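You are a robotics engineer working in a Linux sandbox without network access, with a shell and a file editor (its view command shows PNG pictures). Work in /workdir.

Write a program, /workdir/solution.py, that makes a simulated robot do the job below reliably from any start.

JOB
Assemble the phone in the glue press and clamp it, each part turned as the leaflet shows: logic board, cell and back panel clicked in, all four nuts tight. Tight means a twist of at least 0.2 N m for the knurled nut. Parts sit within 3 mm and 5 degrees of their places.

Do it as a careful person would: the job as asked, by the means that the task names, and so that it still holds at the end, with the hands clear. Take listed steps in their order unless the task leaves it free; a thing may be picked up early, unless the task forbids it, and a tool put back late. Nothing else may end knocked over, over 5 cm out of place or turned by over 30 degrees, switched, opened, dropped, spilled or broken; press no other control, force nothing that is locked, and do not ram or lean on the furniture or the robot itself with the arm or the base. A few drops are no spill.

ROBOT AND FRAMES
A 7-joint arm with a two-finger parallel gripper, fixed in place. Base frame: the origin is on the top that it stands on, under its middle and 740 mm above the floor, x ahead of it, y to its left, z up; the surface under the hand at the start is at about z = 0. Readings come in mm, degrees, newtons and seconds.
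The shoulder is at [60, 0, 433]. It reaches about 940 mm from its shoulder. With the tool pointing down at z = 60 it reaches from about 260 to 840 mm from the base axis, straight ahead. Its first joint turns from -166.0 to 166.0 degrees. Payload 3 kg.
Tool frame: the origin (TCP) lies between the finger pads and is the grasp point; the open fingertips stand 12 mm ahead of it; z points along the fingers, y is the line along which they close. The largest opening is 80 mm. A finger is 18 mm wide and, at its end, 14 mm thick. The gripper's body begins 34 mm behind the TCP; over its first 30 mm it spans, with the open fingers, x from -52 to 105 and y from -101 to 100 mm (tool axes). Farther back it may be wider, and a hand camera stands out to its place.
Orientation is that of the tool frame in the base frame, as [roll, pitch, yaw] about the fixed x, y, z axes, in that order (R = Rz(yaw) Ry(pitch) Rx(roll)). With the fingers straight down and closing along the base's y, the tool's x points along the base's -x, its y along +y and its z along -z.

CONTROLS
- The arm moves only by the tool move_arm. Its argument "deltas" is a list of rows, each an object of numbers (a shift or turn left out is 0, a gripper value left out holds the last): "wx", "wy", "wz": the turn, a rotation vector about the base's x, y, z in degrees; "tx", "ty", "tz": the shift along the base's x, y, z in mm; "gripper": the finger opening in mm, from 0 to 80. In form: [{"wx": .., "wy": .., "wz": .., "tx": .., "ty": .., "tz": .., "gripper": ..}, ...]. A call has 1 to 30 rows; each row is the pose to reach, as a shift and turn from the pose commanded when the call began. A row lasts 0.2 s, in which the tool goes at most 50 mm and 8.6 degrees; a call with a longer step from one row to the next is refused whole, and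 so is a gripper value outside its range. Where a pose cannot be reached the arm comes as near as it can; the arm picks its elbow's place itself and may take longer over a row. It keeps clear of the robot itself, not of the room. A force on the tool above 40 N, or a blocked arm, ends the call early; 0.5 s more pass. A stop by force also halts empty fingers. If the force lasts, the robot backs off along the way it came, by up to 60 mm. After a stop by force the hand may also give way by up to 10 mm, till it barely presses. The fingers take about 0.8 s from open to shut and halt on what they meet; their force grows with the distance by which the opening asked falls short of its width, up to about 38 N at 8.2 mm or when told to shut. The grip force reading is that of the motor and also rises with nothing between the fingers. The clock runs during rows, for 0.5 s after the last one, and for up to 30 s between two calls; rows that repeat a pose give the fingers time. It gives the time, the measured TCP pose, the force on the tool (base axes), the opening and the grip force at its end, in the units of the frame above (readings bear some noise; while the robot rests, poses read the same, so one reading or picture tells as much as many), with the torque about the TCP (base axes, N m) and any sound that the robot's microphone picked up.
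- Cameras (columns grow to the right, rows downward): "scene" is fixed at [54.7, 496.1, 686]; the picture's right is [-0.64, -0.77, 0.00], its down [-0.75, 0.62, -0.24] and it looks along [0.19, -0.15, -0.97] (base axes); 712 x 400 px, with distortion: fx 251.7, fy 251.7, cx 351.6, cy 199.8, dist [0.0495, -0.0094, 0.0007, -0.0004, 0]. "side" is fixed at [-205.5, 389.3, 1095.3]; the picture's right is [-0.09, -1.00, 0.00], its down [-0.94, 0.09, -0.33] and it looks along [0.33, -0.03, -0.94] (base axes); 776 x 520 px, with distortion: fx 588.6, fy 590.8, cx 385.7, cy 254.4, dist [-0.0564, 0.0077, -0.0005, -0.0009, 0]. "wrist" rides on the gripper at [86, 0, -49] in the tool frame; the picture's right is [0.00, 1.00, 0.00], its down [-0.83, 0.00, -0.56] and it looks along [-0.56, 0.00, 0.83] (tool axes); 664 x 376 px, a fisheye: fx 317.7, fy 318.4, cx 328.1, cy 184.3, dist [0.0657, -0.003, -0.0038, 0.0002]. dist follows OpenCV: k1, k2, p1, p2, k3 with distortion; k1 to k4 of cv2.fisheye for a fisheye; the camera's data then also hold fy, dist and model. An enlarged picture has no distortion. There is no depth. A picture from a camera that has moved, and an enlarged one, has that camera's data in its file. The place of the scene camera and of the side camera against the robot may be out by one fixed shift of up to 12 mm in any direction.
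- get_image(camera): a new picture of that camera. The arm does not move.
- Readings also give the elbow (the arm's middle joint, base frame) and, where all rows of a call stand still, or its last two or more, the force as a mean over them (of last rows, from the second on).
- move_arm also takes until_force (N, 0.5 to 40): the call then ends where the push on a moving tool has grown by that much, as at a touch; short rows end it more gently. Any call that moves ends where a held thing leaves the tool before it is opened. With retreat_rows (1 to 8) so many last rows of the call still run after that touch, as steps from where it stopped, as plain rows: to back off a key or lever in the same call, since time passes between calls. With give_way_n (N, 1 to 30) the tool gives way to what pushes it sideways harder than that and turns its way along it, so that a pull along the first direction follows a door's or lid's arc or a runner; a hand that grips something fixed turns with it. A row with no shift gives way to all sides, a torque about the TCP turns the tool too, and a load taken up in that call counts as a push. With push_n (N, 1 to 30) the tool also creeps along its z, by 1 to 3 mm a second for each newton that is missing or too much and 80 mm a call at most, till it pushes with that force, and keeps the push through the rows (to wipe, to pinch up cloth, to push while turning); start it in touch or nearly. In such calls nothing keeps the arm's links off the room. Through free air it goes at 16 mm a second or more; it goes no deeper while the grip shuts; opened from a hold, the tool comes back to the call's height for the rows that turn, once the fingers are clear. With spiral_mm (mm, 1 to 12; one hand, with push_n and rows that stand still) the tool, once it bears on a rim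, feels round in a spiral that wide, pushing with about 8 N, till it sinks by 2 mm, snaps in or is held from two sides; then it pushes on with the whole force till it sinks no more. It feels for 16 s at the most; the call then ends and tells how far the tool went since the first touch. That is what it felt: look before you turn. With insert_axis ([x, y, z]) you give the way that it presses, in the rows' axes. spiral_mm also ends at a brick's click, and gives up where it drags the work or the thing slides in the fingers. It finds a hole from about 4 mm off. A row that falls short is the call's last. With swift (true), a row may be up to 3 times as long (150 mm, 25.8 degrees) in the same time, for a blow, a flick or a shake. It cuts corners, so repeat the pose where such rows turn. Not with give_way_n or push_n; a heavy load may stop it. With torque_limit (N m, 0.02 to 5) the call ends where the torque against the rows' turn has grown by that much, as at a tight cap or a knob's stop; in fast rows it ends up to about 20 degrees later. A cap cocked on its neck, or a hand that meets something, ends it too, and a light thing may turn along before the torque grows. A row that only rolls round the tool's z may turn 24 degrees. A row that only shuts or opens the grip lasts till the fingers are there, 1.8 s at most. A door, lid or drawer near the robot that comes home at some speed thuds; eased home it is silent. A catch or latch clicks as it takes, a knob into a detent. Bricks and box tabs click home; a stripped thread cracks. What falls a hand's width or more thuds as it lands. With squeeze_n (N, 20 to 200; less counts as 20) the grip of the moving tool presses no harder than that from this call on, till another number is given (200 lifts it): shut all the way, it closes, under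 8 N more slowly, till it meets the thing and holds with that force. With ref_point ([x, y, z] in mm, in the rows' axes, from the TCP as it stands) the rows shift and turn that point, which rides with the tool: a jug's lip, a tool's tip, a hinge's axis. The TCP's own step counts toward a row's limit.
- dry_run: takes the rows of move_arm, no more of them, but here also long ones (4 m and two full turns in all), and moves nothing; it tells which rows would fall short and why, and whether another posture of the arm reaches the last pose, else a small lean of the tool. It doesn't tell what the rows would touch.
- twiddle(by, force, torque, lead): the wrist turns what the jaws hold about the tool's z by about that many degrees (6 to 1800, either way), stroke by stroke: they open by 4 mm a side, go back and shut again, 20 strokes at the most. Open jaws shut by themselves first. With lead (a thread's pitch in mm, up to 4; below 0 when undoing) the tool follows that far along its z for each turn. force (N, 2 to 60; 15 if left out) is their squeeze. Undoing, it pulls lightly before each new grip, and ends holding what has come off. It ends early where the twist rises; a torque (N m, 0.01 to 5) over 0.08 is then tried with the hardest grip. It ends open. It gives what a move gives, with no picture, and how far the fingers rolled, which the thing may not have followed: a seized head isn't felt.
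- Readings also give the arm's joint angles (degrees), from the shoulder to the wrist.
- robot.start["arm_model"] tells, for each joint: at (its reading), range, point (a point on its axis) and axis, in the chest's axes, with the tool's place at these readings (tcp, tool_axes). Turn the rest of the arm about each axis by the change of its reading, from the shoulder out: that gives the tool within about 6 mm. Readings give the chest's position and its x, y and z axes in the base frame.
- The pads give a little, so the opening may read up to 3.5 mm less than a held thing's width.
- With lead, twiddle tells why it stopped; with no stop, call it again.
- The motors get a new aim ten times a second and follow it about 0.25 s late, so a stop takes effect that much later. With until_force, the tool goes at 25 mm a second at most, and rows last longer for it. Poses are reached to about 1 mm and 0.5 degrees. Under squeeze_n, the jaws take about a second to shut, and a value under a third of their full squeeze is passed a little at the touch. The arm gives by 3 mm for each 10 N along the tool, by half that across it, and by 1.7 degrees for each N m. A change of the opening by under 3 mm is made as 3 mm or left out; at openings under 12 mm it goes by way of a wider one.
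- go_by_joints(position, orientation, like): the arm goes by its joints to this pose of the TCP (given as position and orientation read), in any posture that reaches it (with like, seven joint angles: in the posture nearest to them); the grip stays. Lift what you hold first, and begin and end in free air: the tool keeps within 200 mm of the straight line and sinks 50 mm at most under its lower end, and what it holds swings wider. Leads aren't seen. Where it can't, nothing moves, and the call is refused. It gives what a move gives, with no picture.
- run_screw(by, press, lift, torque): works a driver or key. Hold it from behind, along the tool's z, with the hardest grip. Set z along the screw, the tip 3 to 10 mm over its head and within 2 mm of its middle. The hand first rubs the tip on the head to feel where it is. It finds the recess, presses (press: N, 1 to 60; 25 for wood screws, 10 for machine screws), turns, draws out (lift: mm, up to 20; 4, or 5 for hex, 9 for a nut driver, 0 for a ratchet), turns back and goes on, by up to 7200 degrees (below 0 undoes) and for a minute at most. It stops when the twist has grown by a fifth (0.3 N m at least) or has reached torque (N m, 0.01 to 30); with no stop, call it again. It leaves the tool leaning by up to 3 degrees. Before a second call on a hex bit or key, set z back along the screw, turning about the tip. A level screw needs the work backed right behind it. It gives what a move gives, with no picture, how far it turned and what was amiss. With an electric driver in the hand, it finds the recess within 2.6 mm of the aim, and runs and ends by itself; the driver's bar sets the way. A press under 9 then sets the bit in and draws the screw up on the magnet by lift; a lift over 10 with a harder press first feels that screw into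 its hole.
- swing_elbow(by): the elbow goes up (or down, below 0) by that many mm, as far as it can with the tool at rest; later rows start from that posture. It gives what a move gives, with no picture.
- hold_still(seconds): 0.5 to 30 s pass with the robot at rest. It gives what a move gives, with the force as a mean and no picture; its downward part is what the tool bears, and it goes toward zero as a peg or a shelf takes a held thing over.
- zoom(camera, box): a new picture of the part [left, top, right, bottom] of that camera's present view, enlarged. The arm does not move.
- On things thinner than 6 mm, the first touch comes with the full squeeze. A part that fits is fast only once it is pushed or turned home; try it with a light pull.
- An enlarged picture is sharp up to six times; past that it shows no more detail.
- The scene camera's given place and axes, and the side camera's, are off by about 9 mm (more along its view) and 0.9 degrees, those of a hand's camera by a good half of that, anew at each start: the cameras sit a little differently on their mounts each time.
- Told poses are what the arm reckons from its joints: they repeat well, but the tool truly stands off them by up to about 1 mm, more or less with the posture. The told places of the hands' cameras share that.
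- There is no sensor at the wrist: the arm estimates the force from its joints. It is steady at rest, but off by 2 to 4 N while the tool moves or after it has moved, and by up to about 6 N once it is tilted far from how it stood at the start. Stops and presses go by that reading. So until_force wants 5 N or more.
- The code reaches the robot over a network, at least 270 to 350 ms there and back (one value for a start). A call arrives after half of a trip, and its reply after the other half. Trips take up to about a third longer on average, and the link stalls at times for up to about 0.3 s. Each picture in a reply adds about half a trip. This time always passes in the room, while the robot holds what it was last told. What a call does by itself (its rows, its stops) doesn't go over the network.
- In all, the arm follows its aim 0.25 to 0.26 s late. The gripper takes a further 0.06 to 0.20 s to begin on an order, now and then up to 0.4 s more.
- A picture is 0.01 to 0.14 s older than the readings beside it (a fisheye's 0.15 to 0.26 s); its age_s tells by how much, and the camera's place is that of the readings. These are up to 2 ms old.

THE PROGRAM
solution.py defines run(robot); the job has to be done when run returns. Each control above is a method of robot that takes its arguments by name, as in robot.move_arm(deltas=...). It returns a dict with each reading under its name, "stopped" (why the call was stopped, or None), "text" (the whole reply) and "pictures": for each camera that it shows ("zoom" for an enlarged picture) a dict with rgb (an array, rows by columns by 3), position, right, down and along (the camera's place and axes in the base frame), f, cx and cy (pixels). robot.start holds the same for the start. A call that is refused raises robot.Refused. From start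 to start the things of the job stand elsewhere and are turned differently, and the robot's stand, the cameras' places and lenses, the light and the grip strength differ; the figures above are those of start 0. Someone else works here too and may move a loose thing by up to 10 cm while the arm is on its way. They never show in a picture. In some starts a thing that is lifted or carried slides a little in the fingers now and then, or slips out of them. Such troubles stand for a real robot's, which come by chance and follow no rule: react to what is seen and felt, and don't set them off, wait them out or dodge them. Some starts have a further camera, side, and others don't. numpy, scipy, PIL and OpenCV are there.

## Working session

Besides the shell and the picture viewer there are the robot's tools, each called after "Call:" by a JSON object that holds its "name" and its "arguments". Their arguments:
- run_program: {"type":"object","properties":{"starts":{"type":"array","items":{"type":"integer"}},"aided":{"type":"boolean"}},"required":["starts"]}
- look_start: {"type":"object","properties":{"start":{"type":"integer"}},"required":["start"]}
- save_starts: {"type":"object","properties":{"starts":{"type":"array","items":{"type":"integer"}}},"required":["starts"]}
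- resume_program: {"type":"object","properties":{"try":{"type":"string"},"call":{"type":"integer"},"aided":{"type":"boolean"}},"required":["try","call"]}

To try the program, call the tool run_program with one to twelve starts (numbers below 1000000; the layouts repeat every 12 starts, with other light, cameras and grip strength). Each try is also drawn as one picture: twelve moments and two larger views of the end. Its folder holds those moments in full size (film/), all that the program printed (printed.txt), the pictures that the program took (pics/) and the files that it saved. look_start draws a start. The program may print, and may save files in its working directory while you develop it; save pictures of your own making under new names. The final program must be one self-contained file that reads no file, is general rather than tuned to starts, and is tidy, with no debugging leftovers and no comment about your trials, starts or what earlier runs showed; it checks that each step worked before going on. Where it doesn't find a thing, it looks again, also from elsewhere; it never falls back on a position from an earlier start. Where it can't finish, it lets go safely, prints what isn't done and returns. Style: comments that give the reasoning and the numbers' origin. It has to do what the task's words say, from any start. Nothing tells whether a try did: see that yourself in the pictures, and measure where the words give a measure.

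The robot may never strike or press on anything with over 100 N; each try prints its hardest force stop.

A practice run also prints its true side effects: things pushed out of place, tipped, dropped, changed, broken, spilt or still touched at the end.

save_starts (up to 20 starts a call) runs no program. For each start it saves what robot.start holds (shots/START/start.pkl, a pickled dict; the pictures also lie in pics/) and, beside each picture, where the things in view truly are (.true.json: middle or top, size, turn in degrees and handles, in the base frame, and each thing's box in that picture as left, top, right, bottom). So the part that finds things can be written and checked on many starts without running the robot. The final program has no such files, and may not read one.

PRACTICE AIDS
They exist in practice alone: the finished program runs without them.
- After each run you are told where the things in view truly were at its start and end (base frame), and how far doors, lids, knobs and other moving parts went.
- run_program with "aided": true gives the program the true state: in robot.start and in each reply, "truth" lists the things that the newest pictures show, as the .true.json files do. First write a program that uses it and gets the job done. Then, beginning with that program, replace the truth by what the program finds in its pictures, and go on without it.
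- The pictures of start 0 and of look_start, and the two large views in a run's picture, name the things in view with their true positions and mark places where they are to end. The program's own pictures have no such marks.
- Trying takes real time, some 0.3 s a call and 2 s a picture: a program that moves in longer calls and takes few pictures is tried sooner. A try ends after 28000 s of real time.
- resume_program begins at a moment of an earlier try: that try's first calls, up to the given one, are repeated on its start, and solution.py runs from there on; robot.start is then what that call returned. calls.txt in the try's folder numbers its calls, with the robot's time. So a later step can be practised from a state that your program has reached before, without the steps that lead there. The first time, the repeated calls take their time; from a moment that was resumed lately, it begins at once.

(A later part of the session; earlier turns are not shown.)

```bash
cd /workdir && cat src/a_geom.py src/b_shape.py src/e_arm.py src/f_stray.py
```

```text
from collections import namedtuple
from functools import lru_cache

import cv2
import numpy as np
from scipy import fft
from scipy.optimize import least_squares
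from scipy.sparse.csgraph import dijkstra
from scipy.spatial.transform import Rotation

# ----------------------------------------------------------------------------
# Poses are 4 x 4 matrices; lengths are in mm and angles in degrees.
# ----------------------------------------------------------------------------

UP = np.array([0.0, 0.0, 1.0])


def pose(x=0.0, y=0.0, z=0.0, yaw=0.0):
    c, s = np.cos(np.radians(yaw)), np.sin(np.radians(yaw))
    return np.array([[c, -s, 0, x], [s, c, 0, y], [0, 0, 1, z], [0, 0, 0, 1.0]])


def twist(shift=(0, 0, 0), turn=(0, 0, 0)):
    """The pose made of a shift and a rotation vector."""
    m = np.eye(4)
    m[:3, :3] = cv2.Rodrigues(np.radians(np.asarray(turn, float)))[0]
    m[:3, 3] = shift
    return m


def inv(m):
    out = np.eye(4)
    out[:3, :3] = m[:3, :3].T
    out[:3, 3] = -m[:3, :3].T @ m[:3, 3]
    return out


def apply(m, points):
    return np.asarray(points, float) @ m[:3, :3].T + m[:3, 3]


def turn_between(a, b):
    """The rotation vector, in base axes, that turns pose a into pose b."""
    return Rotation.from_matrix(b[:3, :3] @ a[:3, :3].T).as_rotvec(degrees=True)


def shifted(m, shift):
    out = m.copy()
    out[:3, 3] += shift
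    return out


def yaw_of(m):
    return float(np.degrees(np.arctan2(m[1, 0] - m[0, 1], m[0, 0] + m[1, 1])))


def tilt_of(m):
    return float(np.degrees(np.arccos(np.clip(m[2, 2], -1, 1))))


def wrap(angle, period=360.0):
    return (angle + period / 2) % period - period / 2


def unit(v):
    return v / np.maximum(np.linalg.norm(v, axis=-1, keepdims=True), 1e-9)


def norm(v):
    return float(np.linalg.norm(v))
# ----------------------------------------------------------------------------
# Shapes: what a thing's edges are, and which of them an eye can see.
# ----------------------------------------------------------------------------


def rect(sx, sy, x=0.0, y=0.0, r=0.0):
    """A rectangle's outline, counter-clockwise, with corners rounded by r."""
    arc = np.radians([0, 30, 60, 90] if r else [0])
    return np.array([(x + i * (sx / 2 - r) + r * np.cos(a + k * np.pi / 2),
                      y + j * (sy / 2 - r) + r * np.sin(a + k * np.pi / 2))
                     for k, (i, j) in enumerate([(1, 1), (-1, 1), (-1, -1), (1, -1)]) for a in arc])


def circle(d, x=0.0, y=0.0, n=24):
    a = np.arange(n) * 2 * np.pi / n
    r = d / 2 * (1 + (np.pi / n) ** 2 / 3)      # the polygon then has the circle's mean radius
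    return np.c_[x + r * np.cos(a), y + r * np.sin(a)]


def at_height(outline, z):
    return np.c_[outline, np.full(len(outline), float(z))]


def skin(low, high, step):
    """Points all over the faces of a box."""
    ticks = [np.linspace(a, b, int((b - a) / step) + 2) for a, b in zip(low, high)]
    points = np.stack(np.meshgrid(*ticks), -1).reshape(-1, 3)
    return points[((points == low) | (points == high)).any(1)]


class Shape:
    """Upright convex prisms, and lines drawn on their faces."""

    def __init__(self):
        self.edges = []     # start, end, the two faces' normals, 1 if seen only as an outline
        self.solids = []    # planes (normal, offset) that bound each prism
        self.corners = []   # each prism's corners
        self.boxes = np.zeros((0, 2, 3))    # their least and greatest coordinates

    def line(self, outline, z, closed=True, facing=1.0):
        p = at_height(np.asarray(outline, float), z)
        for a, b in zip(p, np.roll(p, -1, 0) if closed else p[1:]):
            self.edges.append(np.r_[a, b, UP * facing, UP * facing, 0])
        return self

    def prism(self, outline, z0, z1, show="top side foot"):
        low, high = at_height(outline, z0), at_height(outline, z1)
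        along = np.roll(low, -1, 0) - low
        out = unit(np.cross(along, UP))
        for k in range(len(low)):
            j = (k + 1) % len(low)
            if "top" in show:
                self.edges.append(np.r_[high[k], high[j], UP, out[k], "chamfered" in show])
            if "foot" in show:
                self.edges.append(np.r_[low[k], low[j], -UP, out[k], "chamfered" in show])
            if "side" in show:
                self.edges.append(np.r_[low[k], high[k], out[k - 1], out[k], len(low) > 4])
        planes = np.vstack([np.c_[out, (out * low).sum(1)], [0, 0, 1, z1], [0, 0, -1, -z0]])
        return self._solid(planes, np.vstack([low, high]))

    def _solid(self, planes, corners):
        self.solids.append(planes)
        self.corners.append(corners)
        self.boxes = np.vstack([self.boxes, [[corners.min(0), corners.max(0)]]])
        return self

    def add(self, other, place=np.eye(4), edges=True):
        """Take in another shape, either whole or only as something that hides."""
        for s, corners in zip(other.solids, other.corners):
            n = s[:, :3] @ place[:3, :3].T
            self._solid(np.c_[n, s[:, 3] + n @ place[:3, 3]], apply(place, corners))
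        if edges:
            e, turn = np.array(other.edges), place[:3, :3].T
            self.edges += list(np.c_[apply(place, e[:, :3]), apply(place, e[:, 3:6]),
                                     e[:, 6:9] @ turn, e[:, 9:12] @ turn, e[:, 12]])
        return self

    @property
    def length(self):
        e = np.array(self.edges)
        return np.linalg.norm(e[:, 3:6] - e[:, :3], axis=1).sum()

    def _near(self, points, reach):
        """The solids whose boxes come within that reach of the points' box."""
        low, high = points.min(0) - reach, points.max(0) + reach
        return [self.solids[k] for k in np.flatnonzero(((self.boxes[:, 0] < high) & (self.boxes[:, 1] > low)).all(1))]

    def distance(self, points, most=15.0):
        """How far each point lies outside the solids, up to `most` (less than the true distance near corners)."""
        least = np.full(len(points), most)
        for s in self._near(points, most):
            least = np.minimum(least, (s[:, :3] @ points.T - s[:, 3:]).max(0))
        return least

    def heights(self, points):
        """The level of the highest solid at each point's x and y, or the table's."""
        tops = np.zeros(len(points))
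        for s in self._near(points, (0, 0, 2000)):
            rise = np.where(np.abs(s[:, 2]) < 1e-9, 1e-9, s[:, 2])
            z = (s[:, 3] - points[:, :2] @ s[:, :2].T) / rise
            top = z[:, rise > 0].min(1)
            tops = np.maximum(tops, top * (top > z[:, rise < 0].max(1)))
        return tops

    def hides(self, points, eye):
        hidden = np.zeros(len(points), bool)
        for s in self._near(np.vstack([points, eye]), 0):
            # Clip each line of sight by the solid, shrunk so that an edge does not hide itself.
            depth = points @ s[:, :3].T - s[:, 3] + 0.05
            rate = (eye - points) @ s[:, :3].T
            t = -depth / np.where(np.abs(rate) < 1e-9, 1e-9, rate)
            hidden |= np.where(rate < 0, t, 0).max(1).clip(0) < np.where(rate >= 0, t, 1).min(1).clip(None, 1)
        return hidden

    def pick(self, eye, step):
        """Spots on the edges that the eye sees, as edge numbers and fractions of their lengths."""
        e = np.array(self.edges)
        to_eye = eye - (e[:, :3] + e[:, 3:6]) / 2
        first, second = (to_eye * e[:, 6:9]).sum(1) > 0, (to_eye * e[:, 9:12]).sum(1) > 0
        length = np.linalg.norm(e[:, 3:6] - e[:, :3], axis=1) * np.where(e[:, 12], first ^ second, first | second)
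        ends = np.cumsum(length)
        spots = np.arange(step / 2, ends[-1], step)
        k = np.searchsorted(ends, spots)
        part = 1 - (ends[k] - spots) / length[k]
        keep = ~self.hides(self.spots(k, part)[0], eye)
        return k[keep], part[keep]

    def spots(self, k, part):
        e = np.array(self.edges)[k]
        along = e[:, 3:6] - e[:, :3]
        return e[:, :3] + along * part[:, None], unit(along)

    def seen(self, eye, step):
        """Points and directions of the visible edges."""
        return self.spots(*self.pick(eye, step))


# ----------------------------------------------------------------------------
# Pictures, and fitting shapes to their edges.
# ----------------------------------------------------------------------------


def sample(image, uv):
    """The picture's values at any array of pixel places."""
    flat = uv.reshape(-1, 2).astype(np.float32)
    rows = -(-len(flat) // 1024) or 1           # cv2.remap takes under 32768 places a side
    grid = np.zeros((rows * 1024, 2), np.float32)
    grid[:len(flat)] = flat
    got = cv2.remap(image, grid.reshape(rows, 1024, 2), None, cv2.INTER_LINEAR, borderMode=cv2.BORDER_REPLICATE)
    return got.reshape(rows * 1024, -1)[:len(flat)].reshape(uv.shape[:-1] + image.shape[2:])


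class View:
    """A picture with its camera. `fix` corrects the camera's told place, in its own axes."""

    def __init__(self, picture, fix=np.eye(4), hand=None):
        self.rgb = np.asarray(picture["rgb"])
        self.told = np.eye(4)
        axes = np.c_[picture["right"], picture["down"], picture["along"]]
        self.told[:3, :3] = Rotation.from_matrix(axes).as_matrix()
        self.told[:3, 3] = picture["position"]
        self.camera = self.told @ fix
        self.f = np.array([picture["f"], picture.get("fy", picture["f"])])
        self.centre = np.array([picture["cx"], picture["cy"]])
        self.model, self.dist = picture.get("model"), picture.get("dist")
        self.size = np.array(self.rgb.shape[1::-1])
        self.hand = hand or Shape()         # the fingers and what they hold

    @property
    def eye(self):
        return self.camera[:3, 3]

    def project(self, points):
        c = apply(inv(self.camera), points)
        xy = c[..., :2] / np.maximum(c[..., 2:], 1e-3)
        r = np.linalg.norm(xy, axis=-1, keepdims=True) + 1e-9
        if self.model == "fisheye":
            t, k = np.arctan(r), self.dist
            xy = xy / r * t * (1 + k[0] * t ** 2 + k[1] * t ** 4 + k[2] * t ** 6 + k[3] * t ** 8)
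        elif self.model:
            k1, k2, p1, p2, k3 = self.dist
            r2, x, y = np.minimum(r, 2.2) ** 2, xy[..., :1], xy[..., 1:]    # the series folds back far out
            xy = xy * (1 + k1 * r2 + k2 * r2 ** 2 + k3 * r2 ** 3) + (r < 2.2) * np.concatenate(
                [2 * p1 * x * y + p2 * (r2 + 2 * x * x), p1 * (r2 + 2 * y * y) + 2 * p2 * x * y], -1)
        return xy * self.f + self.centre

    def inside(self, uv, margin=2):
        return ((uv >= margin) & (uv <= self.size - 1 - margin)).all(-1)

    def shows(self, points, screen=None, margin=2):
        seen = self.inside(self.project(points), margin) & ~self.hand.hides(points, self.eye)
        return seen if screen is None else seen & ~screen.hides(points, self.eye)

    def scale(self, point):
        """Pixels to a millimetre at that point."""
        return self.f[0] / norm(point - self.eye)

    def meet(self, uv, level):
        """Where the line of sight through a pixel of an undistorted picture meets a level; a flat line is cut short."""
        ray = unit(self.camera[:3, :3] @ np.r_[(uv - self.centre) / self.f, 1])
        return self.eye + ray * (self.eye[2] - level) / max(-ray[2], 0.6)

    def field(self):
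        """The middle and the width of a square on the table that takes in an undistorted picture."""
        corners = np.array([self.meet(uv, 0)[:2] for uv in rect(*self.size) + self.size / 2])
        return (corners.max(0) + corners.min(0)) / 2, np.ptp(corners, axis=0).max()

    @lru_cache(maxsize=10)
    def tones(self, blur):
        """Log colours: in them an edge is as strong in shade as in light."""
        return np.log(cv2.GaussianBlur(self.rgb.astype(np.float32), (0, 0), blur) + 40)

    def normals(self, points, directions):
        uv = self.project(points)
        along = unit(self.project(points + 0.2 * directions) - uv)
        return uv, np.stack([-along[..., 1], along[..., 0]], -1)

    def find_edges(self, points, directions, reach):
        """For each edge point, the likeliest edge within `reach` pixels across it: place, normal, weight."""
        uv, n = self.normals(points, directions)
        blur = 0.8 if reach < 5 else 1.4
        steps = np.arange(-np.ceil(reach) - 1, np.ceil(reach) + 1.1, 0.5)
        side = np.stack([n[:, 1], -n[:, 0]], -1)
        lanes = sum(sample(self.tones(blur), (uv + k * side)[:, None] + steps[:, None] * n[:, None])
                    for k in (-1.5, 0, 1.5)) / 3
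        slope = np.linalg.norm(lanes[:, 2:] - lanes[:, :-2], axis=2) * blur
        left, mid, right = slope[:, :-2], slope[:, 1:-1], slope[:, 2:]
        # Of the clear peaks, prefer the near one: a thin part shows two edges side by side.
        worth = mid / (mid + 0.03) * ((mid >= left) & (mid > right)) / (1 + (steps[2:-2] / reach) ** 2 * 1.5)
        rows, k = np.arange(len(uv)), worth.argmax(1)
        a, b, c = left[rows, k], mid[rows, k], right[rows, k]
        offset = steps[2:-2][k] + 0.25 * (a - c) / np.minimum(a - 2 * b + c, -1e-9)
        weight = (b / (b + 0.03)) ** 2 * (worth[rows, k] > 0) * self.inside(uv, reach + 2)
        return uv + n * np.where(weight > 0, offset, 0)[:, None], n, weight
# ----------------------------------------------------------------------------
# The arm: its geometry, and the calls that move it.
# ----------------------------------------------------------------------------

TIP = 12.0      # the fingertips stand this far ahead of the TCP
MOUNT = np.array([[0, -0.8269, -0.5624, 86], [1, 0, 0, 0], [0, -0.5624, 0.8269, -48.6], [0, 0, 0, 1]])


def hand(at, yaw, pitch=0.0, roll=0.0):
    """A tool pose with the fingers down and the camera's side toward yaw; pitch swings the fingers that way."""
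    return pose(*at, yaw) @ np.diag([1.0, -1, -1, 1]) @ twist(turn=(0, pitch, 0)) @ twist(turn=(roll, 0, 0))


def jaw_middle(gap):
    """The jaws' middle wanders along the tool's y as they open, as pictures of the fingers show."""
    return -0.018 * gap


def between(a, b, share):
    m = twist(turn=turn_between(a, b) * share) @ a
    m[:3, 3] = a[:3, 3] + (b[:3, 3] - a[:3, 3]) * share
    return m


def finger_screen(gap):
    """The fingers in the tool frame, a little oversize, as something that hides."""
    s = Shape()
    for i in (1, -1):
        for thick, z0, z1 in ((15.5, -7, 12.5), (27, -34, -7)):
            s.prism(rect(19.5, thick + 1, 0, jaw_middle(gap) + i * (gap / 2 + thick / 2 - 0.5)), z0, z1, "")
    return s


class Trouble(Exception):
    """A step did not work."""


class Arm:
    def __init__(self, robot):
        self.robot = robot
        self.fix = np.eye(4)            # of the wrist camera on its mount
        self.lens = View(robot.start["pictures"]["wrist"])
        self.snaps = 0                  # clicks heard so far
        self.note(robot.start)
        self.aim = self.tcp             # the pose last commanded: rows count from it

    def note(self, reply):
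        self.reply = reply
        self.tcp = np.eye(4)
        self.tcp[:3, :3] = Rotation.from_euler("xyz", reply["orientation"], degrees=True).as_matrix()
        self.tcp[:3, 3] = reply["position"]
        self.joints = np.array(reply["joint angles"], float)
        self.gap = reply["finger_gap"]
        self.snaps += any(line.startswith("heard") and "snap" in line for line in reply["text"].splitlines())
        if "left the tool" in (reply.get("stopped") or ""):
            self.aim = self.tcp
            raise Trouble("it has slipped out of the fingers")
        return reply

    def rows(self, poses):
        return [dict(zip(("tx", "ty", "tz", "wx", "wy", "wz"),
                         np.r_[p[:3, 3] - self.aim[:3, 3], turn_between(self.aim, p)].tolist())) for p in poses]

    def move(self, *goals, step=45.0, turn=8.0, gap=None, rest=1, **options):
        """Go through the poses in straight lines, so many mm and degrees a row. True if the arm got to the last."""
        path = [self.aim]
        for goal in goals:
            last = path[-1]
            n = int(max(norm(goal[:3, 3] - last[:3, 3]) / step, norm(turn_between(last, goal)) / turn)) + 1
            path += [between(last, goal, (k + 1) / n) for k in range(n)]
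        path = path[1:] + [path[-1]] * rest
        while path:
            part, path = path[:30], path[30:]
            rows = [row if gap is None else dict(row, gripper=float(gap)) for row in self.rows(part)]
            reply = self.note(self.robot.move_arm(deltas=rows, **options))
            if reply["stopped"] or "out of reach" in reply["text"]:
                self.aim = self.tcp
                return False
            self.aim = part[-1]
        return True

    def grip(self, gap):
        return self.move(self.aim, gap=gap)

    def feel(self, goal, step, force=7.0):
        """Go toward the goal; True if something is touched first. The force is noisy, so a touch has to repeat."""
        last = None
        for _ in range(6):
            if self.move(goal, step=step, until_force=force):
                return False
            if last is not None and norm(self.tcp[:3, 3] - last) < 0.7:
                break
            last, step = self.tcp[:3, 3], min(step, 1.5)
        return True

    def settle(self, goal, back, within):
        """Come to the goal more exactly than one move does; True if something is touched first.

        The joints stick, so each new try, aimed off by what the last one missed, starts from 3 mm back.
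        """
        aim = goal
        for tries in range(5):
            if tries:
                self.move(shifted(aim, 3 * unit(back)), rest=0)
            if self.feel(aim, 2):
                return True
            miss = self.tcp[:3, 3] - goal[:3, 3]
            if norm(miss) < within:
                break
            aim = shifted(aim, -0.8 * miss)
        return False

    def go_by_joints(self, goal, like):
        try:
            self.note(self.robot.go_by_joints(
                position=goal[:3, 3].tolist(), like=np.asarray(like, float).tolist(),
                orientation=Rotation.from_matrix(goal[:3, :3]).as_euler("xyz", degrees=True).tolist()))
        except self.robot.Refused:
            return False
        there = not self.reply["stopped"] and norm(self.tcp[:3, 3] - goal[:3, 3]) < 3
        self.aim = goal if there else self.tcp
        return there

    def look(self, point, field):
        """An enlarged picture from the wrist camera that takes in `field` mm round the point."""
        self.lens.camera = self.tcp @ MOUNT @ self.fix
        half = np.clip(field / 2 * self.lens.scale(point), self.lens.size[0] / 12, 200)    # sharp up to six times
        middle = np.clip(self.lens.project(np.asarray(point, float)), (half, 20), self.lens.size - (half, 20))
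        box = np.r_[middle - (half, 20), middle + (half, 20)]
        picture = self.robot.zoom(camera="wrist", box=[int(b) for b in box])["pictures"]["zoom"]
        return View(picture, self.fix, Shape().add(finger_screen(self.gap), self.tcp, False))
# ----------------------------------------------------------------------------
# Searching for a thing that has fallen or been moved. It may lie any way up, among the others.
# ----------------------------------------------------------------------------


def unexplained(view, known):
    """A mask of the picture without the fingers and without the edges of the known things."""
    mask = np.ones(view.rgb.shape[:2], np.float32)
    points = known.seen(view.eye, 0.5)[0]
    points = points[view.inside(view.project(points))]
    for point, uv in zip(points, np.rint(view.project(points)).astype(int).tolist()):
        cv2.circle(mask, uv, int(0.3 * view.scale(point) + 2), 0, -1)
    for corners in view.hand.corners:
        cv2.fillConvexPoly(mask, cv2.convexHull(np.rint(view.project(corners)).astype(np.int32)), 0)
    return mask


def grain(kind):
    """The mm to a pixel at which a thing is searched for: it is then some 20 pixels across."""
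    return np.sqrt(kind.size[:2].prod()) / 20


def attitudes(kind):
    """Turns for every way a thing can lie, less those that look alike, in sets that span 90 degrees of yaw."""
    tips = [twist(turn=pose(yaw=side)[:3, 0] * tip) for tip in np.arange(0, 180 / len(kind.ups) + 1, 22.5)
            for side in np.arange(0, kind.period or 1, 360 / max(1, 4 * round(4 * np.sin(np.radians(tip)))))]
    steps = round(0.4 * norm(kind.size) / grain(kind))        # its ends move by 2 pixels a step
    yaws = np.array([pose(yaw=90 * k / steps) for k in range(4 * steps)])
    return (yaws @ np.array(tips)[:, None])[..., :3, :3].reshape(-1, steps, 3, 3)


def sketches(kind, turns, middle, eye, step):
    """The thing's edges at each turn: points, directions and weights. An outline shows more surely than an inner edge."""
    e = np.array(kind.shape.edges)
    counts = (np.linalg.norm(e[:, 3:6] - e[:, :3], axis=1) / step).astype(int) + 1
    k = np.repeat(np.arange(len(e)), counts)
    points, along = kind.shape.spots(k, np.concatenate([(np.arange(n) + 0.5) / n for n in counts]))
    to_eye = ((eye - middle) @ turns + kind.middle)[:, None] - points
    first, second = ((to_eye * e[k, i:i + 3]).sum(-1) > 0 for i in (6, 9))
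    turns = turns.transpose(0, 2, 1)
    return middle + (points - kind.middle) @ turns, along @ turns, (first ^ second) + (first & second) * (1 - e[k, 12]) / 2


class Matcher:
    """Matches a kind of thing with the part of a picture that lies within `reach` mm of a point."""

    def __init__(self, kind, view, mask, middle, reach):
        self.kind, self.view, self.middle = kind, view, middle
        self.pixel, self.centre = grain(kind) * view.scale(middle), view.project(middle)
        self.size = fft.next_fast_len(int((2.2 * reach + 1.2 * norm(kind.size)) / grain(kind)))
        ticks = (np.arange(self.size) - self.size // 2) * self.pixel
        self.uv = self.centre + np.dstack(np.meshgrid(ticks, ticks))
        tones = sample(view.tones(round(max(0.6, 0.5 * self.pixel), 1)), self.uv)
        # Its outline has its own colour beside it.
        own = cv2.dilate(np.float32(likeness(chroma(np.exp(tones) - 40), kind.under)), np.ones((5, 5), np.uint8))
        free = sample(cv2.blur(mask, (int(self.pixel) + 1,) * 2), self.uv) * view.inside(self.uv)
        self.spectrum = fft.fft2(edge_field(tones) * free * (0.3 + 0.7 * own))

    def pixels(self, points):
        """Rows and columns, from the middle."""
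        return np.moveaxis(np.rint((self.view.project(points) - self.centre) / self.pixel).astype(int), -1, 0)[::-1]

    def scores(self, turns):
        """For each turn, a map of how much edge the thing explains there. An edge under 0.3 counts against it."""
        points, along, weights = sketches(self.kind, turns, self.middle, self.view.eye, 0.7 * grain(self.kind))
        (rows, columns), normals = self.pixels(points), self.view.normals(points, along)[1] @ (1, 1j)
        kernels = np.zeros((len(turns), self.size, self.size), np.complex64)
        for weight in (0.5, 1):         # edges that fall on one pixel count once
            i, j = np.nonzero(weights == weight)
            kernels[i, rows[i, j], columns[i, j]] = weight * normals[i, j] ** 2
        length = np.abs(kernels).sum((1, 2), keepdims=True)
        return fft.ifft2(self.spectrum * fft.fft2(kernels).conj()).real - 0.3 * length


def suspects(kind, view, known, level):
    """Scores and points, at about that level, where a wide picture may show the thing."""
    middle, extent = view.field()
    matcher = Matcher(kind, view, unexplained(view, known), np.r_[middle, level], 0.42 * extent)
    best = np.zeros((matcher.size,) * 2, np.float32)
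    for turns in attitudes(kind):
        best = np.maximum(best, matcher.scores(turns).max(0))
    return [(score, view.meet(matcher.uv[at], level)) for score, at in peaks(best, 14, 8, 8)]


def merit(kind, place, views, masks, screen):
    """How well the pictures bear out a pose by edges that nothing known explains, and by colours. About 1 at best."""
    hiding, step, gain = Shape().add(screen, edges=False).add(kind.shape, place, False), grain(kind) / 3, 0
    for view, mask in zip(views, masks):
        points, along, weights = (a[0] for a in sketches(kind, place[None, :3, :3], apply(place, kind.middle), view.eye, step))
        weights = weights * view.shows(points, hiding, 6) * np.linalg.norm(np.cross(along, unit(view.eye - points)), axis=1)
        uv, reach = view.project(points), max(2.5, 0.5 * view.scale(place[:3, 3]))
        found, _, clear = view.find_edges(points, along, reach)
        hits = np.minimum(1, 2 * clear) * np.exp(-(np.linalg.norm(found - uv, axis=1) / (0.7 * reach)) ** 4)
        # By chance some four in ten find an edge.
        gain += weights @ np.where(sample(mask, uv) > 0.5, hits - 0.4, -0.05) * step / 0.6
    # It can't lie inside another thing, but it may have knocked one a little aside.
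    points = apply(place, kind.skin * 0.8 + kind.middle * 0.2)
    sunk = (np.minimum(screen.distance(points), points[:, 2]) < -1).mean()
    return gain / len(views) / (2 * kind.size[:2].sum()) * paint_match(kind, place, views, screen) / (1 + (6 * sunk) ** 2)


def locate(kind, middle, reach, views, screen, known):
    """The pose of a thing whose middle is within reach of a point, from close pictures, and its merit."""
    ticks = np.arange(-reach, reach, grain(kind))
    spots = middle + np.stack(np.meshgrid(ticks, ticks, ticks), -1).reshape(-1, 3)
    spots = spots[(spots[:, 2] > 0) & (np.linalg.norm(spots - middle, axis=1) < reach)]
    masks = [unexplained(view, known) for view in views]
    matchers = [Matcher(kind, view, mask, middle, reach) for view, mask in zip(views, masks)]
    lookups = [(matcher, *(matcher.pixels(spots) + matcher.size // 2) % matcher.size) for matcher in matchers]
    guesses = []
    for turns in attitudes(kind):
        scores = sum(matcher.scores(turns)[:, rows, columns] for matcher, rows, columns in lookups)
        i, j = np.unravel_index(scores.argmax(), scores.shape)
        place = np.eye(4)
        place[:3, :3], place[:3, 3] = turns[i], spots[j] - turns[i] @ kind.middle
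        guesses.append((place, scores[i, j]))

    def weigh(guess):
        place = fit(kind.shape, guess, views, (grain(kind) + 1,) * 3 + (8, 8, 8), screen, 0.85, 2)[0]
        return place, merit(kind, place, views, masks, screen)

    best = surest(weigh(guess) for guess, _ in sorted(guesses, key=lambda guess: -guess[1])[:20])
    # Turned over, its body has the same outline.
    body = kind.shape.boxes[0].mean(0)
    for _ in range(2):
        best = surest([best] + [weigh(best[0] @ twist(body, 180 * axis) @ twist(-body)) for axis in np.eye(3)])
    return best
```

```bash
cd /workdir && cat dev/hook.py dev/lib2.py dev/sum.py dev/drop.py
```

```text
# ---- development hook: logging, checkpoints ----
import pickle,time,os,functools,traceback,glob
np.set_printoptions(precision=2,suppress=True,linewidth=200)
def sh(T): return np.r_[T[:3,3],Rotation.from_matrix(T[:3,:3]).as_euler('xyz',degrees=True)]
class G: n=0; t=0; log=None; depth=0; job=None; views=0; truth=[]; t0=time.time(); last=None
def L(*a): G.log.write(f'{G.n:4d} {G.t:6.0f} '+' '*G.depth+' '.join(f'{x:.2f}' if isinstance(x,(float,np.floating)) else str(x) for x in a)+'\n'); G.log.flush()
class Spy:
    def __init__(s,r): s.r=r; s.start=r.start; s.Refused=r.Refused
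    def __getattr__(s,k):
        def f(**kw):
            try: x=getattr(s.r,k)(**kw)
            except s.r.Refused as e: L('!REFUSED',k,str(e)[:30],G.q,np.round(kw.get('like',0)),np.round(kw.get('position',0))); raise
            G.n+=1; G.t=x.get('time',G.t); G.last=x; G.q=x.get('joint angles',getattr(G,'q',0))
            if x.get('truth'): G.truth=x['truth']
            odd=[l[:110] for l in x['text'].split('\n') if l.startswith('heard') or 'out of reach' in l]
            st=x.get('stopped')
            if st or odd:
                calm=st and ('as much as was asked' in st or 'torque grew' in st)
                L('.' if calm and not odd else '!',k,(st or '')[:25 if calm else 150] if not calm else st[-22:],odd or '',np.array(x['position']),np.array(x['ft_force']),'gap',x['finger_gap'],*(('tq',x['wrist_torque'],x['grasp_force']) if 'torque_limit' in kw else ()))
            return x
        return f
def trace(cls,name,pre=None,post=None):
    old=getattr(cls,name)
    @functools.wraps(old)
    def new(*a,**k):
        if pre: L(name,*pre(*a,**k))
        G.depth+=bool(pre); t=time.process_time()
        try: r=old(*a,**k)
        except Exception as e:
            G.depth-=bool(pre); L('!',name,'raised',repr(e)); raise
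        G.depth-=bool(pre)
        said=post and post(r,*a,**k)
        if said is not None: L(name,'->',*said,f'[{time.process_time()-t:.0f}s]' if time.process_time()-t>4 else '')
        return r
    setattr(cls,name,new)
_look=Arm.look
def look(s,point,field):
    v=_look(s,point,field); v.no=G.n
    d={k:x for k,x in v.__dict__.items() if k not in('_tones','hand','rgb')}; d.update(solids=v.hand.solids,boxes=v.hand.boxes,tcp=s.tcp,truth=G.truth)
    os.makedirs('views',exist_ok=True); pickle.dump(d,open(f'views/{G.n}.pkl','wb')); cv2.imwrite(f'views/{G.n}.png',v.rgb[:,:,::-1],[cv2.IMWRITE_PNG_COMPRESSION,1])
    return v
Arm.look=look
FITS=[]
_fit=fit
def fit(shape,guess,views,spread,screen=None,enough=.8,tries=8):
    r=_fit(shape,guess,views,spread,screen,enough,tries); FITS.append(r); return r
_judge=judge
def judge(*a):
    r=_judge(*a); SURE.append(r[1]); return r
SURE=[]
def sup(): s=[round(f[1],2) for f in FITS[-3:]]; n=len(FITS); FITS.clear(); u=max(SURE,default=0); SURE.clear(); return f'sup{s}/{n} sure {u:.2f}'
def wy(w): return 'NONE' if w.tool is None else f'cost {w.cost:.1f} lean {180-tilt_of(w.tool):.0f} drop {w.drop:.1f} q {np.round(w.joints).astype(int)}'
TN={'chassis':'phone chassis','camera':'rear camera','buzzer':'buzzer motor','speaker':'ringer speaker','port board':'port board','logic board':'logic board','cell':'pouch cell','back panel':'back panel','pressure plate':'pressure plate','bar':'clamp bar','sleeve':'stop sleeve','nut':'knurled nut'}
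def trus(kind,near): return sorted((x for x in G.truth if x['name']==TN[kind.name]),key=lambda x:norm(x['centre']-near))
def tru(t): return ''.join(f"TRUE {np.array(x['centre']).astype(int)} t{x['tilt']} y{x['yaw']:.0f}" for x in trus(t.kind,t.middle)[:1])
def nos(V): return [v.no for v in V]
trace(Planner,'way_to_take',None,lambda r,s,t,p=None:(wy(r[0]),'w',r[1],'' if r[0].tool is None else sh(inv(t.place)@r[0].tool).round()))
trace(Planner,'way_to_put',None,lambda r,*a:(wy(r),))
trace(Planner,'way_to_touch',None,lambda r,s,p,*a:(wy(r),'' if r.tool is None else sh(inv(s.room.press)@r.tool).round(1)))
trace(Planner,'way_to_turn',None,lambda r,*a:(wy(r[0]),len(r[1])))
trace(Scout,'measure',None,lambda r,s,t,V:(r,nos(V),sh(t.place),sup(),tru(t) if t.stray else ''))
trace(Scout,'measure_press',None,lambda r,s,V,i:(r,nos(V),sh(s.room.press)[[0,1,2,5]],sup()))
trace(Scout,'calibrate_camera',None,lambda r,s:(sh(s.arm.fix),sh(s.room.press),sup()))
trace(Scout,'survey',None,lambda r,s,*a:(nos(s.overview),[(t.kind.name[:4],*sh(t.place)[[0,1,2,5]].round().astype(int).tolist(),int(tilt_of(t.place))) for t in s.room.things],sup()))
def trup(k,p): return ''.join(f"TRUE {np.array(x['centre']).astype(int)} t{x['tilt']} y{x['yaw']:.0f}" for x in trus(k,p)[:1])
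trace(Scout,'locate',None,lambda r,s,k,p,V:(nos(V),p.round(),'none' if r[0] is None else f'{apply(r[0],k.middle).round()} t{tilt_of(r[0]):.0f} merit {r[1]:.2f}',trup(k,p)))
trace(Scout,'leads',lambda s,k,V:(nos(V),),lambda r,*a:(np.round(r).tolist(),))
trace(Scout,'tie_heights',None,lambda r,s,x:(x,))
trace(Scout,'seek',lambda s,k:(k.name,None if s.last_seen is None else s.last_seen[:3,3]),lambda r,s,k:('FOUND',s.room.things[-1].middle.round(),round(tilt_of(s.room.things[-1].place)),tru(s.room.things[-1]),sup()))
trace(Scout,'find_press_again',lambda s:())
_mh=Scout.measure_hold
def mh(s):
    h=s.pilot.hold; r=_mh(s); L('measure_hold ->',r,[G.n],sh(inv(h)@s.pilot.hold),sup()); return r
Scout.measure_hold=mh
trace(Arm,'settle',None,lambda r,s,g,b,w:(r,s.tcp[:3,3]-g[:3,3],turn_between(g,s.tcp)))
trace(Hands,'take',lambda s,t,p:(t.kind.name,))
trace(Hands,'grasp',None,lambda r,s,*a:('gap',s.arm.gap,s.width,s.arm.reply['grasp_force']))
trace(Hands,'put',lambda s,seat:())
trace(Hands,'set_aside',lambda s,g=None:())
trace(Hands,'release',lambda s,w,p,seat=None:(sh(inv(p)@s.arm.tcp@s.pilot.hold),))
trace(Hands,'inspect',None,lambda r,s,t,V:(nos(V),None if r is None else sh(r),sup()))
trace(Hands,'drag',lambda s,t:())
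trace(Hands,'tip_over',lambda s:())
trace(Hands,'slide',lambda s,w,x,st:(x,))
trace(Planner,'way_to_tip',None,lambda r,s,t,h,*a:(wy(r),'' if r.tool is None else tipped_by(t.kind,r.tool@h)))
trace(Hands,'touch',None,lambda r,s,*a:(tips_height(s.arm.tcp)-s.room.press[2,3],))
trace(Hands,'stands_proud',None,lambda r,*a:(r,))
trace(Hands,'clicks',None,lambda r,*a:(r,))
trace(Hands,'rub',lambda s,t,o,c:(c,))
trace(Hands,'tighten',lambda s,n:(),lambda r,s,n:(n.turned,))
trace(Pilot,'route',None,lambda r,s,a,b,c:(len(r),a.round(),b.round()) if len(r)>2 or not r else None)
KN={k.name:k for k in KINDS}
def save_state(j):
    seats=[s for k,s in STEPS]
    st=dict(n=G.n,fix=j.arm.fix,aim=j.arm.aim,press=j.room.press,beyond=j.room.beyond.__dict__,left=len(j.to_do),overview=nos(j.scout.overview),dir=getattr(G,'dir',os.getcwd()),
      things=[(t.kind.name,t.place,next((i for i,s in enumerate(seats) if s is t.seat),None)) for t in j.room.things])
    pickle.dump(st,open(f'state{G.n}.pkl','wb'))
def load_view(d,no):
    x=pickle.load(open(f'{d}/views/{no}.pkl','rb')); v=View.__new__(View); v.__dict__.update(x); v._tones={}; v.hand=Shape(); v.hand.solids=x['solids']; v.hand.boxes=x['boxes']
    v.rgb=cv2.imread(f'{d}/views/{no}.png')[:,:,::-1].copy(); return v
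def load_state(j,st):
    j.arm.fix=st['fix']; j.room.press=st['press']; j.room.beyond.__dict__.update(st['beyond']); j.to_do=j.to_do[len(j.to_do)-st['left']:]; j.arm.aim=st['aim']
    for n,p,i in st['things']:
        t=Thing(KN[n],p); t.seat=None if i is None else STEPS[i][1]; j.room.things.append(t)
    j.scout.overview=[load_view(st['dir'],no) for no in st['overview']]; G.dir=st['dir']
STOP_AT=0
class Todo(list):
    def pop(s,k):
        r=list.pop(s,k); save_state(G.job); L('== done',r[0],f'real {time.time()-G.t0:.0f} cpu {time.process_time():.0f}')
        if len(s)<=STOP_AT: s.clear()
        return r
_work=Job.work
def work(j):
    G.job=j; j.to_do=Todo(j.to_do); save_state(j); L('== start',f'real {time.time()-G.t0:.0f} cpu {time.process_time():.0f}'); _work(j)
Job.work=work
_run=run
def run(robot):
    G.log=open('log.txt','w'); spy=Spy(robot)
    try:
        if 'pictures' in robot.start and 'wrist' in robot.start['pictures'] and robot.start['time']==0: return _run(spy)
        d,n=open('/workdir/dev/resume.txt').read().split(); st=pickle.load(open(f'/workdir/runs/{d}/state{n}.pkl','rb')); G.n=int(n)
        s0=pickle.load(open(f"/workdir/shots/{int(d.split('start')[1])%12}/start.pkl",'rb'))
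        spy.start=dict(s0,**{k:v for k,v in robot.start.items() if k!='pictures'}); spy.start['pictures']=spy.get_image(camera='wrist')['pictures']
        j=Job(spy); load_state(j,st); j.work(); j.finish()
    except Exception:
        L(traceback.format_exc()); print(traceback.format_exc()[-600:])
exec(open('/workdir/dev/lib.py').read())
KN={k.name:k for k in KINDS}
def load_view(d,no):
    d=d if d.startswith('/') else '/workdir/runs/'+d
    x=pickle.load(open(f'{d}/views/{no}.pkl','rb')); v=View.__new__(View); v.__dict__.update(x); v._tones={}; v.hand=Shape(); v.hand.solids=x['solids']; v.hand.boxes=x['boxes']
    v.rgb=cv2.imread(f'{d}/views/{no}.png')[:,:,::-1].copy(); return v
def state_room(d,n):
    st=pickle.load(open(f'/workdir/runs/{d}/state{n}.pkl','rb')); room=Room(load(f"/workdir/shots/{int(d.split('start')[1])%12}/start.pkl"))
    room.press=st['press']; room.beyond.__dict__.update(st['beyond'])
    for n,p,i in st['things']:
        t=Thing(KN[n],p); t.seat=None if i is None else STEPS[i][1]; room.things.append(t)
    return room
def show(d,nos,w=440):
    ims=[cv2.resize(load_view(d,n).rgb[:,:,::-1],(w,w),interpolation=cv2.INTER_AREA) if isinstance(n,int) else cv2.resize(n,(w,w),interpolation=cv2.INTER_AREA) for n in nos]
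    for im,n in zip(ims,nos):
        if isinstance(n,int): cv2.putText(im,str(n),(5,20),0,.6,(0,255,255),1)
    c=min(len(ims),max(1,1400//w)); ims+=[ims[0]*0]*(-len(ims)%c)
    cv2.imwrite('/workdir/v/a.png',np.vstack([np.hstack(ims[i:i+c]) for i in range(0,len(ims),c)]))
import re
def drops(run):
    """(dir, view number, kind, centre, tilt, yaw) of each drop"""
    out=[]
    for d in sorted(glob.glob(f'/workdir/runs/{run}*')):
        for l in open(d+'/log.txt'):
            m=re.search(r'## DROPPED (.*) from \[(.*?)\] press.*TRUE \[(.*?)\] t (\d+) y (\S+) (\d+)',l)
            if m: out.append((d.split('/')[-1],int(m[6]),KN[m[1]],np.array(eval(m[3])),int(m[4]),float(m[5]),np.array(m[2].split(),float)))
    return out
def crop(v,p,mm,w=220,im=None):
    uv=v.project(np.array(p,float)); r=mm/2*v.scale(np.array(p,float))
    M=np.array([[w/2/r,0,w/2-uv[0]*w/2/r],[0,w/2/r,w/2-uv[1]*w/2/r]])
    return cv2.warpAffine(v.rgb[:,:,::-1].copy() if im is None else im,M,(w,w),flags=cv2.INTER_AREA)
def sheet(ims,labels,c=6):
    for im,t in zip(ims,labels): cv2.putText(im,t,(3,14),0,.45,(0,255,255),1)
    ims=ims+[ims[0]*0]*(-len(ims)%c); cv2.imwrite('/workdir/v/a.png',np.vstack([np.hstack(ims[i:i+c]) for i in range(0,len(ims),c)]))
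def viewnos(d): return sorted(int(f.split('/')[-1][:-4]) for f in glob.glob(f'/workdir/runs/{d}/views/*.pkl'))
def statenos(d): return sorted(int(f.split('state')[-1][:-4]) for f in glob.glob(f'/workdir/runs/{d}/state*.pkl'))
def close_cases(run):
    """pairs of close views taken of (supposed) strays: dir, nos, kind, aim point, truth or None"""
    out=[]
    for d in sorted(glob.glob(f'/workdir/runs/{run}*')):
        dd=d.split('/')[-1]; V=viewnos(dd); kind=None; pend=None
        for l in open(d+'/log.txt'):
            b=l[12:].strip()
            if not l[:4].strip().isdigit(): continue
            n=int(l[:4])
            m=re.match(r'(take|seek|## DROPPED) (%s)'%'|'.join(KN),b)
            if m: kind=KN[m[2]]
            nos=None
            m=re.match(r'measure -> (\w+) \[(\d+), (\d+)\].*TRUE',b)
            if m: nos=[int(m[2]),int(m[3])]
            if b.startswith('!! WRONG') or b.startswith('!! SEEK'): nos=[x for x in V if x>n][:2]
            if not nos or len(nos)<2: continue
            vs=[pickle.load(open(f'{d}/views/{x}.pkl','rb')) for x in nos]
            rays=[(v['camera'][:3,3],unit(v['camera'][:3,:3]@np.r_[(v['size']/2-v['centre'])/v['f'],1])) for v in vs]
            A=sum(np.eye(3)-np.outer(r,r) for e,r in rays)
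            if np.linalg.eigvalsh(A)[0]<.01: continue
            p=np.linalg.solve(A,sum((np.eye(3)-np.outer(r,r))@e for e,r in rays))
            if norm(p-rays[0][0])>230 or abs(p[2]-20)>60: continue
            T=sorted((x for x in vs[-1]['truth'] if x['name']==TN[kind.name]),key=lambda x:norm(x['centre']-p))
            T=T[0] if T and norm(T[0]['centre']-p)<12+kind.radius/3 else None
            out.append((dd,nos,kind,p,T))
    return out
"""condensed view of run logs: python3 dev/sum.py 022"""
import sys,glob,re
for d in sorted(glob.glob(f'/workdir/runs/{sys.argv[1]}*')):
    L=open(d+'/log.txt').read().split('\n'); print('#',d.split('/')[-1],L[-2][:70]); last=None; cur=''
    turns=[]
    for l in L:
        b=l[12:].strip()
        if b.startswith('take ') and not b.startswith('take raised'): cur=b[5:]
        if b.startswith('tighten ->'): turns.append(int(float(b.split()[2])))
        odd=(b.startswith('!') and 'heard: snap' not in b and not b.startswith(('! take raised','! put raised')) or b.startswith(('! take raised','! put raised')) and 'raised' not in (last or '')
             or b.startswith(('rub','seek','set_aside','find_press_again','Traceback')) or b.startswith(('measure_hold -> False','measure_press -> False','clicks -> False')) or b.startswith('inspect') and 'None' in b)
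        if b.startswith('measure_hold -> True'):
            x=[float(t) for t in re.findall(r'\] \[([^\]]*)\]',b)[0].split()]
            odd=max(map(abs,x[:3]))>2 or max(map(abs,x[3:5]))>3
        if odd and b!=last: print('  ',l[:5],cur[:7],b[:125]); last=b
        elif not odd and b.startswith(('take','==')): last=None if b.startswith('==') or 'raised' in (last or '') and 0 else last
    print('   turns',turns,'snaps',sum('heard: snap' in l for l in L))
# ---- development: drop each part once on its way (even starts mod 24 < 12) or turn it over (else), and let the program recover
import re
S=int(re.findall(r'start(\d+)',os.getcwd())[0]); RNG=np.random.default_rng(S+int(os.path.basename(os.getcwd())[:3])*1000); FLIP=(S//12)%2==1
STOP_AT=8
class D: left=None; done=set(); data=[]
def shots(job,thing,near):
    sc,p=job.scout,job.pilot; V=[p.look(np.r_[near[:2],10],330)]
    t=trus(thing.kind,near)
    if t: L('## DROPPED',thing.kind.name,'from',near.round(),'press',apply(inv(job.room.press),t[0]['centre']).round(),'TRUE',t[0]['centre'],'t',t[0]['tilt'],'y',t[0]['yaw'],V[0].no)
    else: L('## DROPPED',thing.kind.name,'unseen')
    save_state(job)
_gbj=Arm.go_by_joints
def slip(s):
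    job=G.job; s.grip(0); D.left=None; D.pending=(job.pilot.held,apply(s.tcp@job.pilot.hold,job.pilot.held.kind.middle)); raise Trouble('SLIP')
def gbj(s,goal,like):
    if D.left is not None and G.job.pilot.held:
        q=np.linspace(s.joints,like,200); T=G.job.room.chain.forward(q)[0]; d=np.r_[0,np.cumsum(np.linalg.norm(np.diff(T[:,:3,3],axis=0),axis=1))]
        if d[-1]>D.left:
            n=int(np.searchsorted(d,D.left)); cost=d/RNG.uniform(18,40)+np.arange(200)*np.abs(q[1]-q[0]).max()/7
            ks=[int(np.searchsorted(cost,c)) for c in np.arange(cost[n],0,-1)][::-1]
            if len(ks)>20: _gbj(s,T[ks[-20]],q[ks[-20]]); ks=ks[-19:]
            more=[min(199,int(np.searchsorted(cost,cost[n]+c))) for c in (1,2)]
            rows=s.rows([T[k] for k in ks+more])
            for r in rows[-2:]: r['gripper']=min(80.,s.gap+14)
            try: s.note(s.robot.move_arm(deltas=rows))
            except s.robot.Refused: s.grip(min(80,s.gap+14))
            s.aim=s.tcp; slip(s)
        D.left-=d[-1]
    return _gbj(s,goal,like)
Arm.go_by_joints=gbj
_mh2=Scout.measure_hold
def mh2(s):
    if D.left is not None: s.arm.grip(min(80,s.arm.gap+14)); slip(s.arm)
    return _mh2(s)
Scout.measure_hold=mh2
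_rec=Job.recover
def rec(j):
    _rec(j)
    if getattr(D,'pending',None): p,D.pending=D.pending,None; shots(j,*p)
Job.recover=rec
_take=Hands.take
def take(s,thing,seat):
    kind=thing.kind; first=id(seat) not in D.done and (kind is not CHASSIS or RNG.random()<.3 and not FLIP)
    if first and FLIP:
        ups=kind.ups; kind.ups=-ups if len(ups)==1 else np.array([(1.,0,0),(-1,0,0)]) if kind.period else np.array([pose(yaw=y)[:3,0] for y in range(0,360,10)])
        old=Planner.way_to_take; s.planner.way_to_take=lambda t,p=None: old(s.planner,t)
        try: _take(s,thing,seat); D.done.add(id(seat)); s.tip_over()
        finally: kind.ups=ups; del s.planner.way_to_take
        D.pending=(thing,thing.middle); s.latest=None; raise Trouble('FLIPPED')
    _take(s,thing,seat)
    if first and s.pilot.held:
        D.done.add(id(seat)); far=norm((s.arm.tcp[:3,3]-s.room.press[:3,3])[:2])
        D.left=RNG.uniform(15,far+30) if RNG.random()<.55 else max(15,far+RNG.uniform(-110,110))
Hands.take=take
_scan=Scout.scan
def scan(s,attempt):
    if G.job is not None and attempt>0: L('!! SEEK FAILED'); raise GiveUp
    _scan(s,attempt)
Scout.scan=scan
class GiveUp(Exception): pass
def work2(j):
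    G.job=j; j.to_do=Todo(j.to_do); save_state(j)
    while j.to_do:
        name,step,*details=j.to_do[0]
        for attempt in range(8):
            try: step(*details); break
            except GiveUp: L('!! GAVE UP',name); break
            except (Trouble,j.arm.robot.Refused) as t:
                L('trouble:',t)
                try: j.recover()
                except Trouble: pass
        else: L('!! GAVE UP',name)
        if j.pilot.held: j.hands.let_go()
        D.left=None; j.to_do.pop(0); j.hands.begin_step()
Job.work=work2
```

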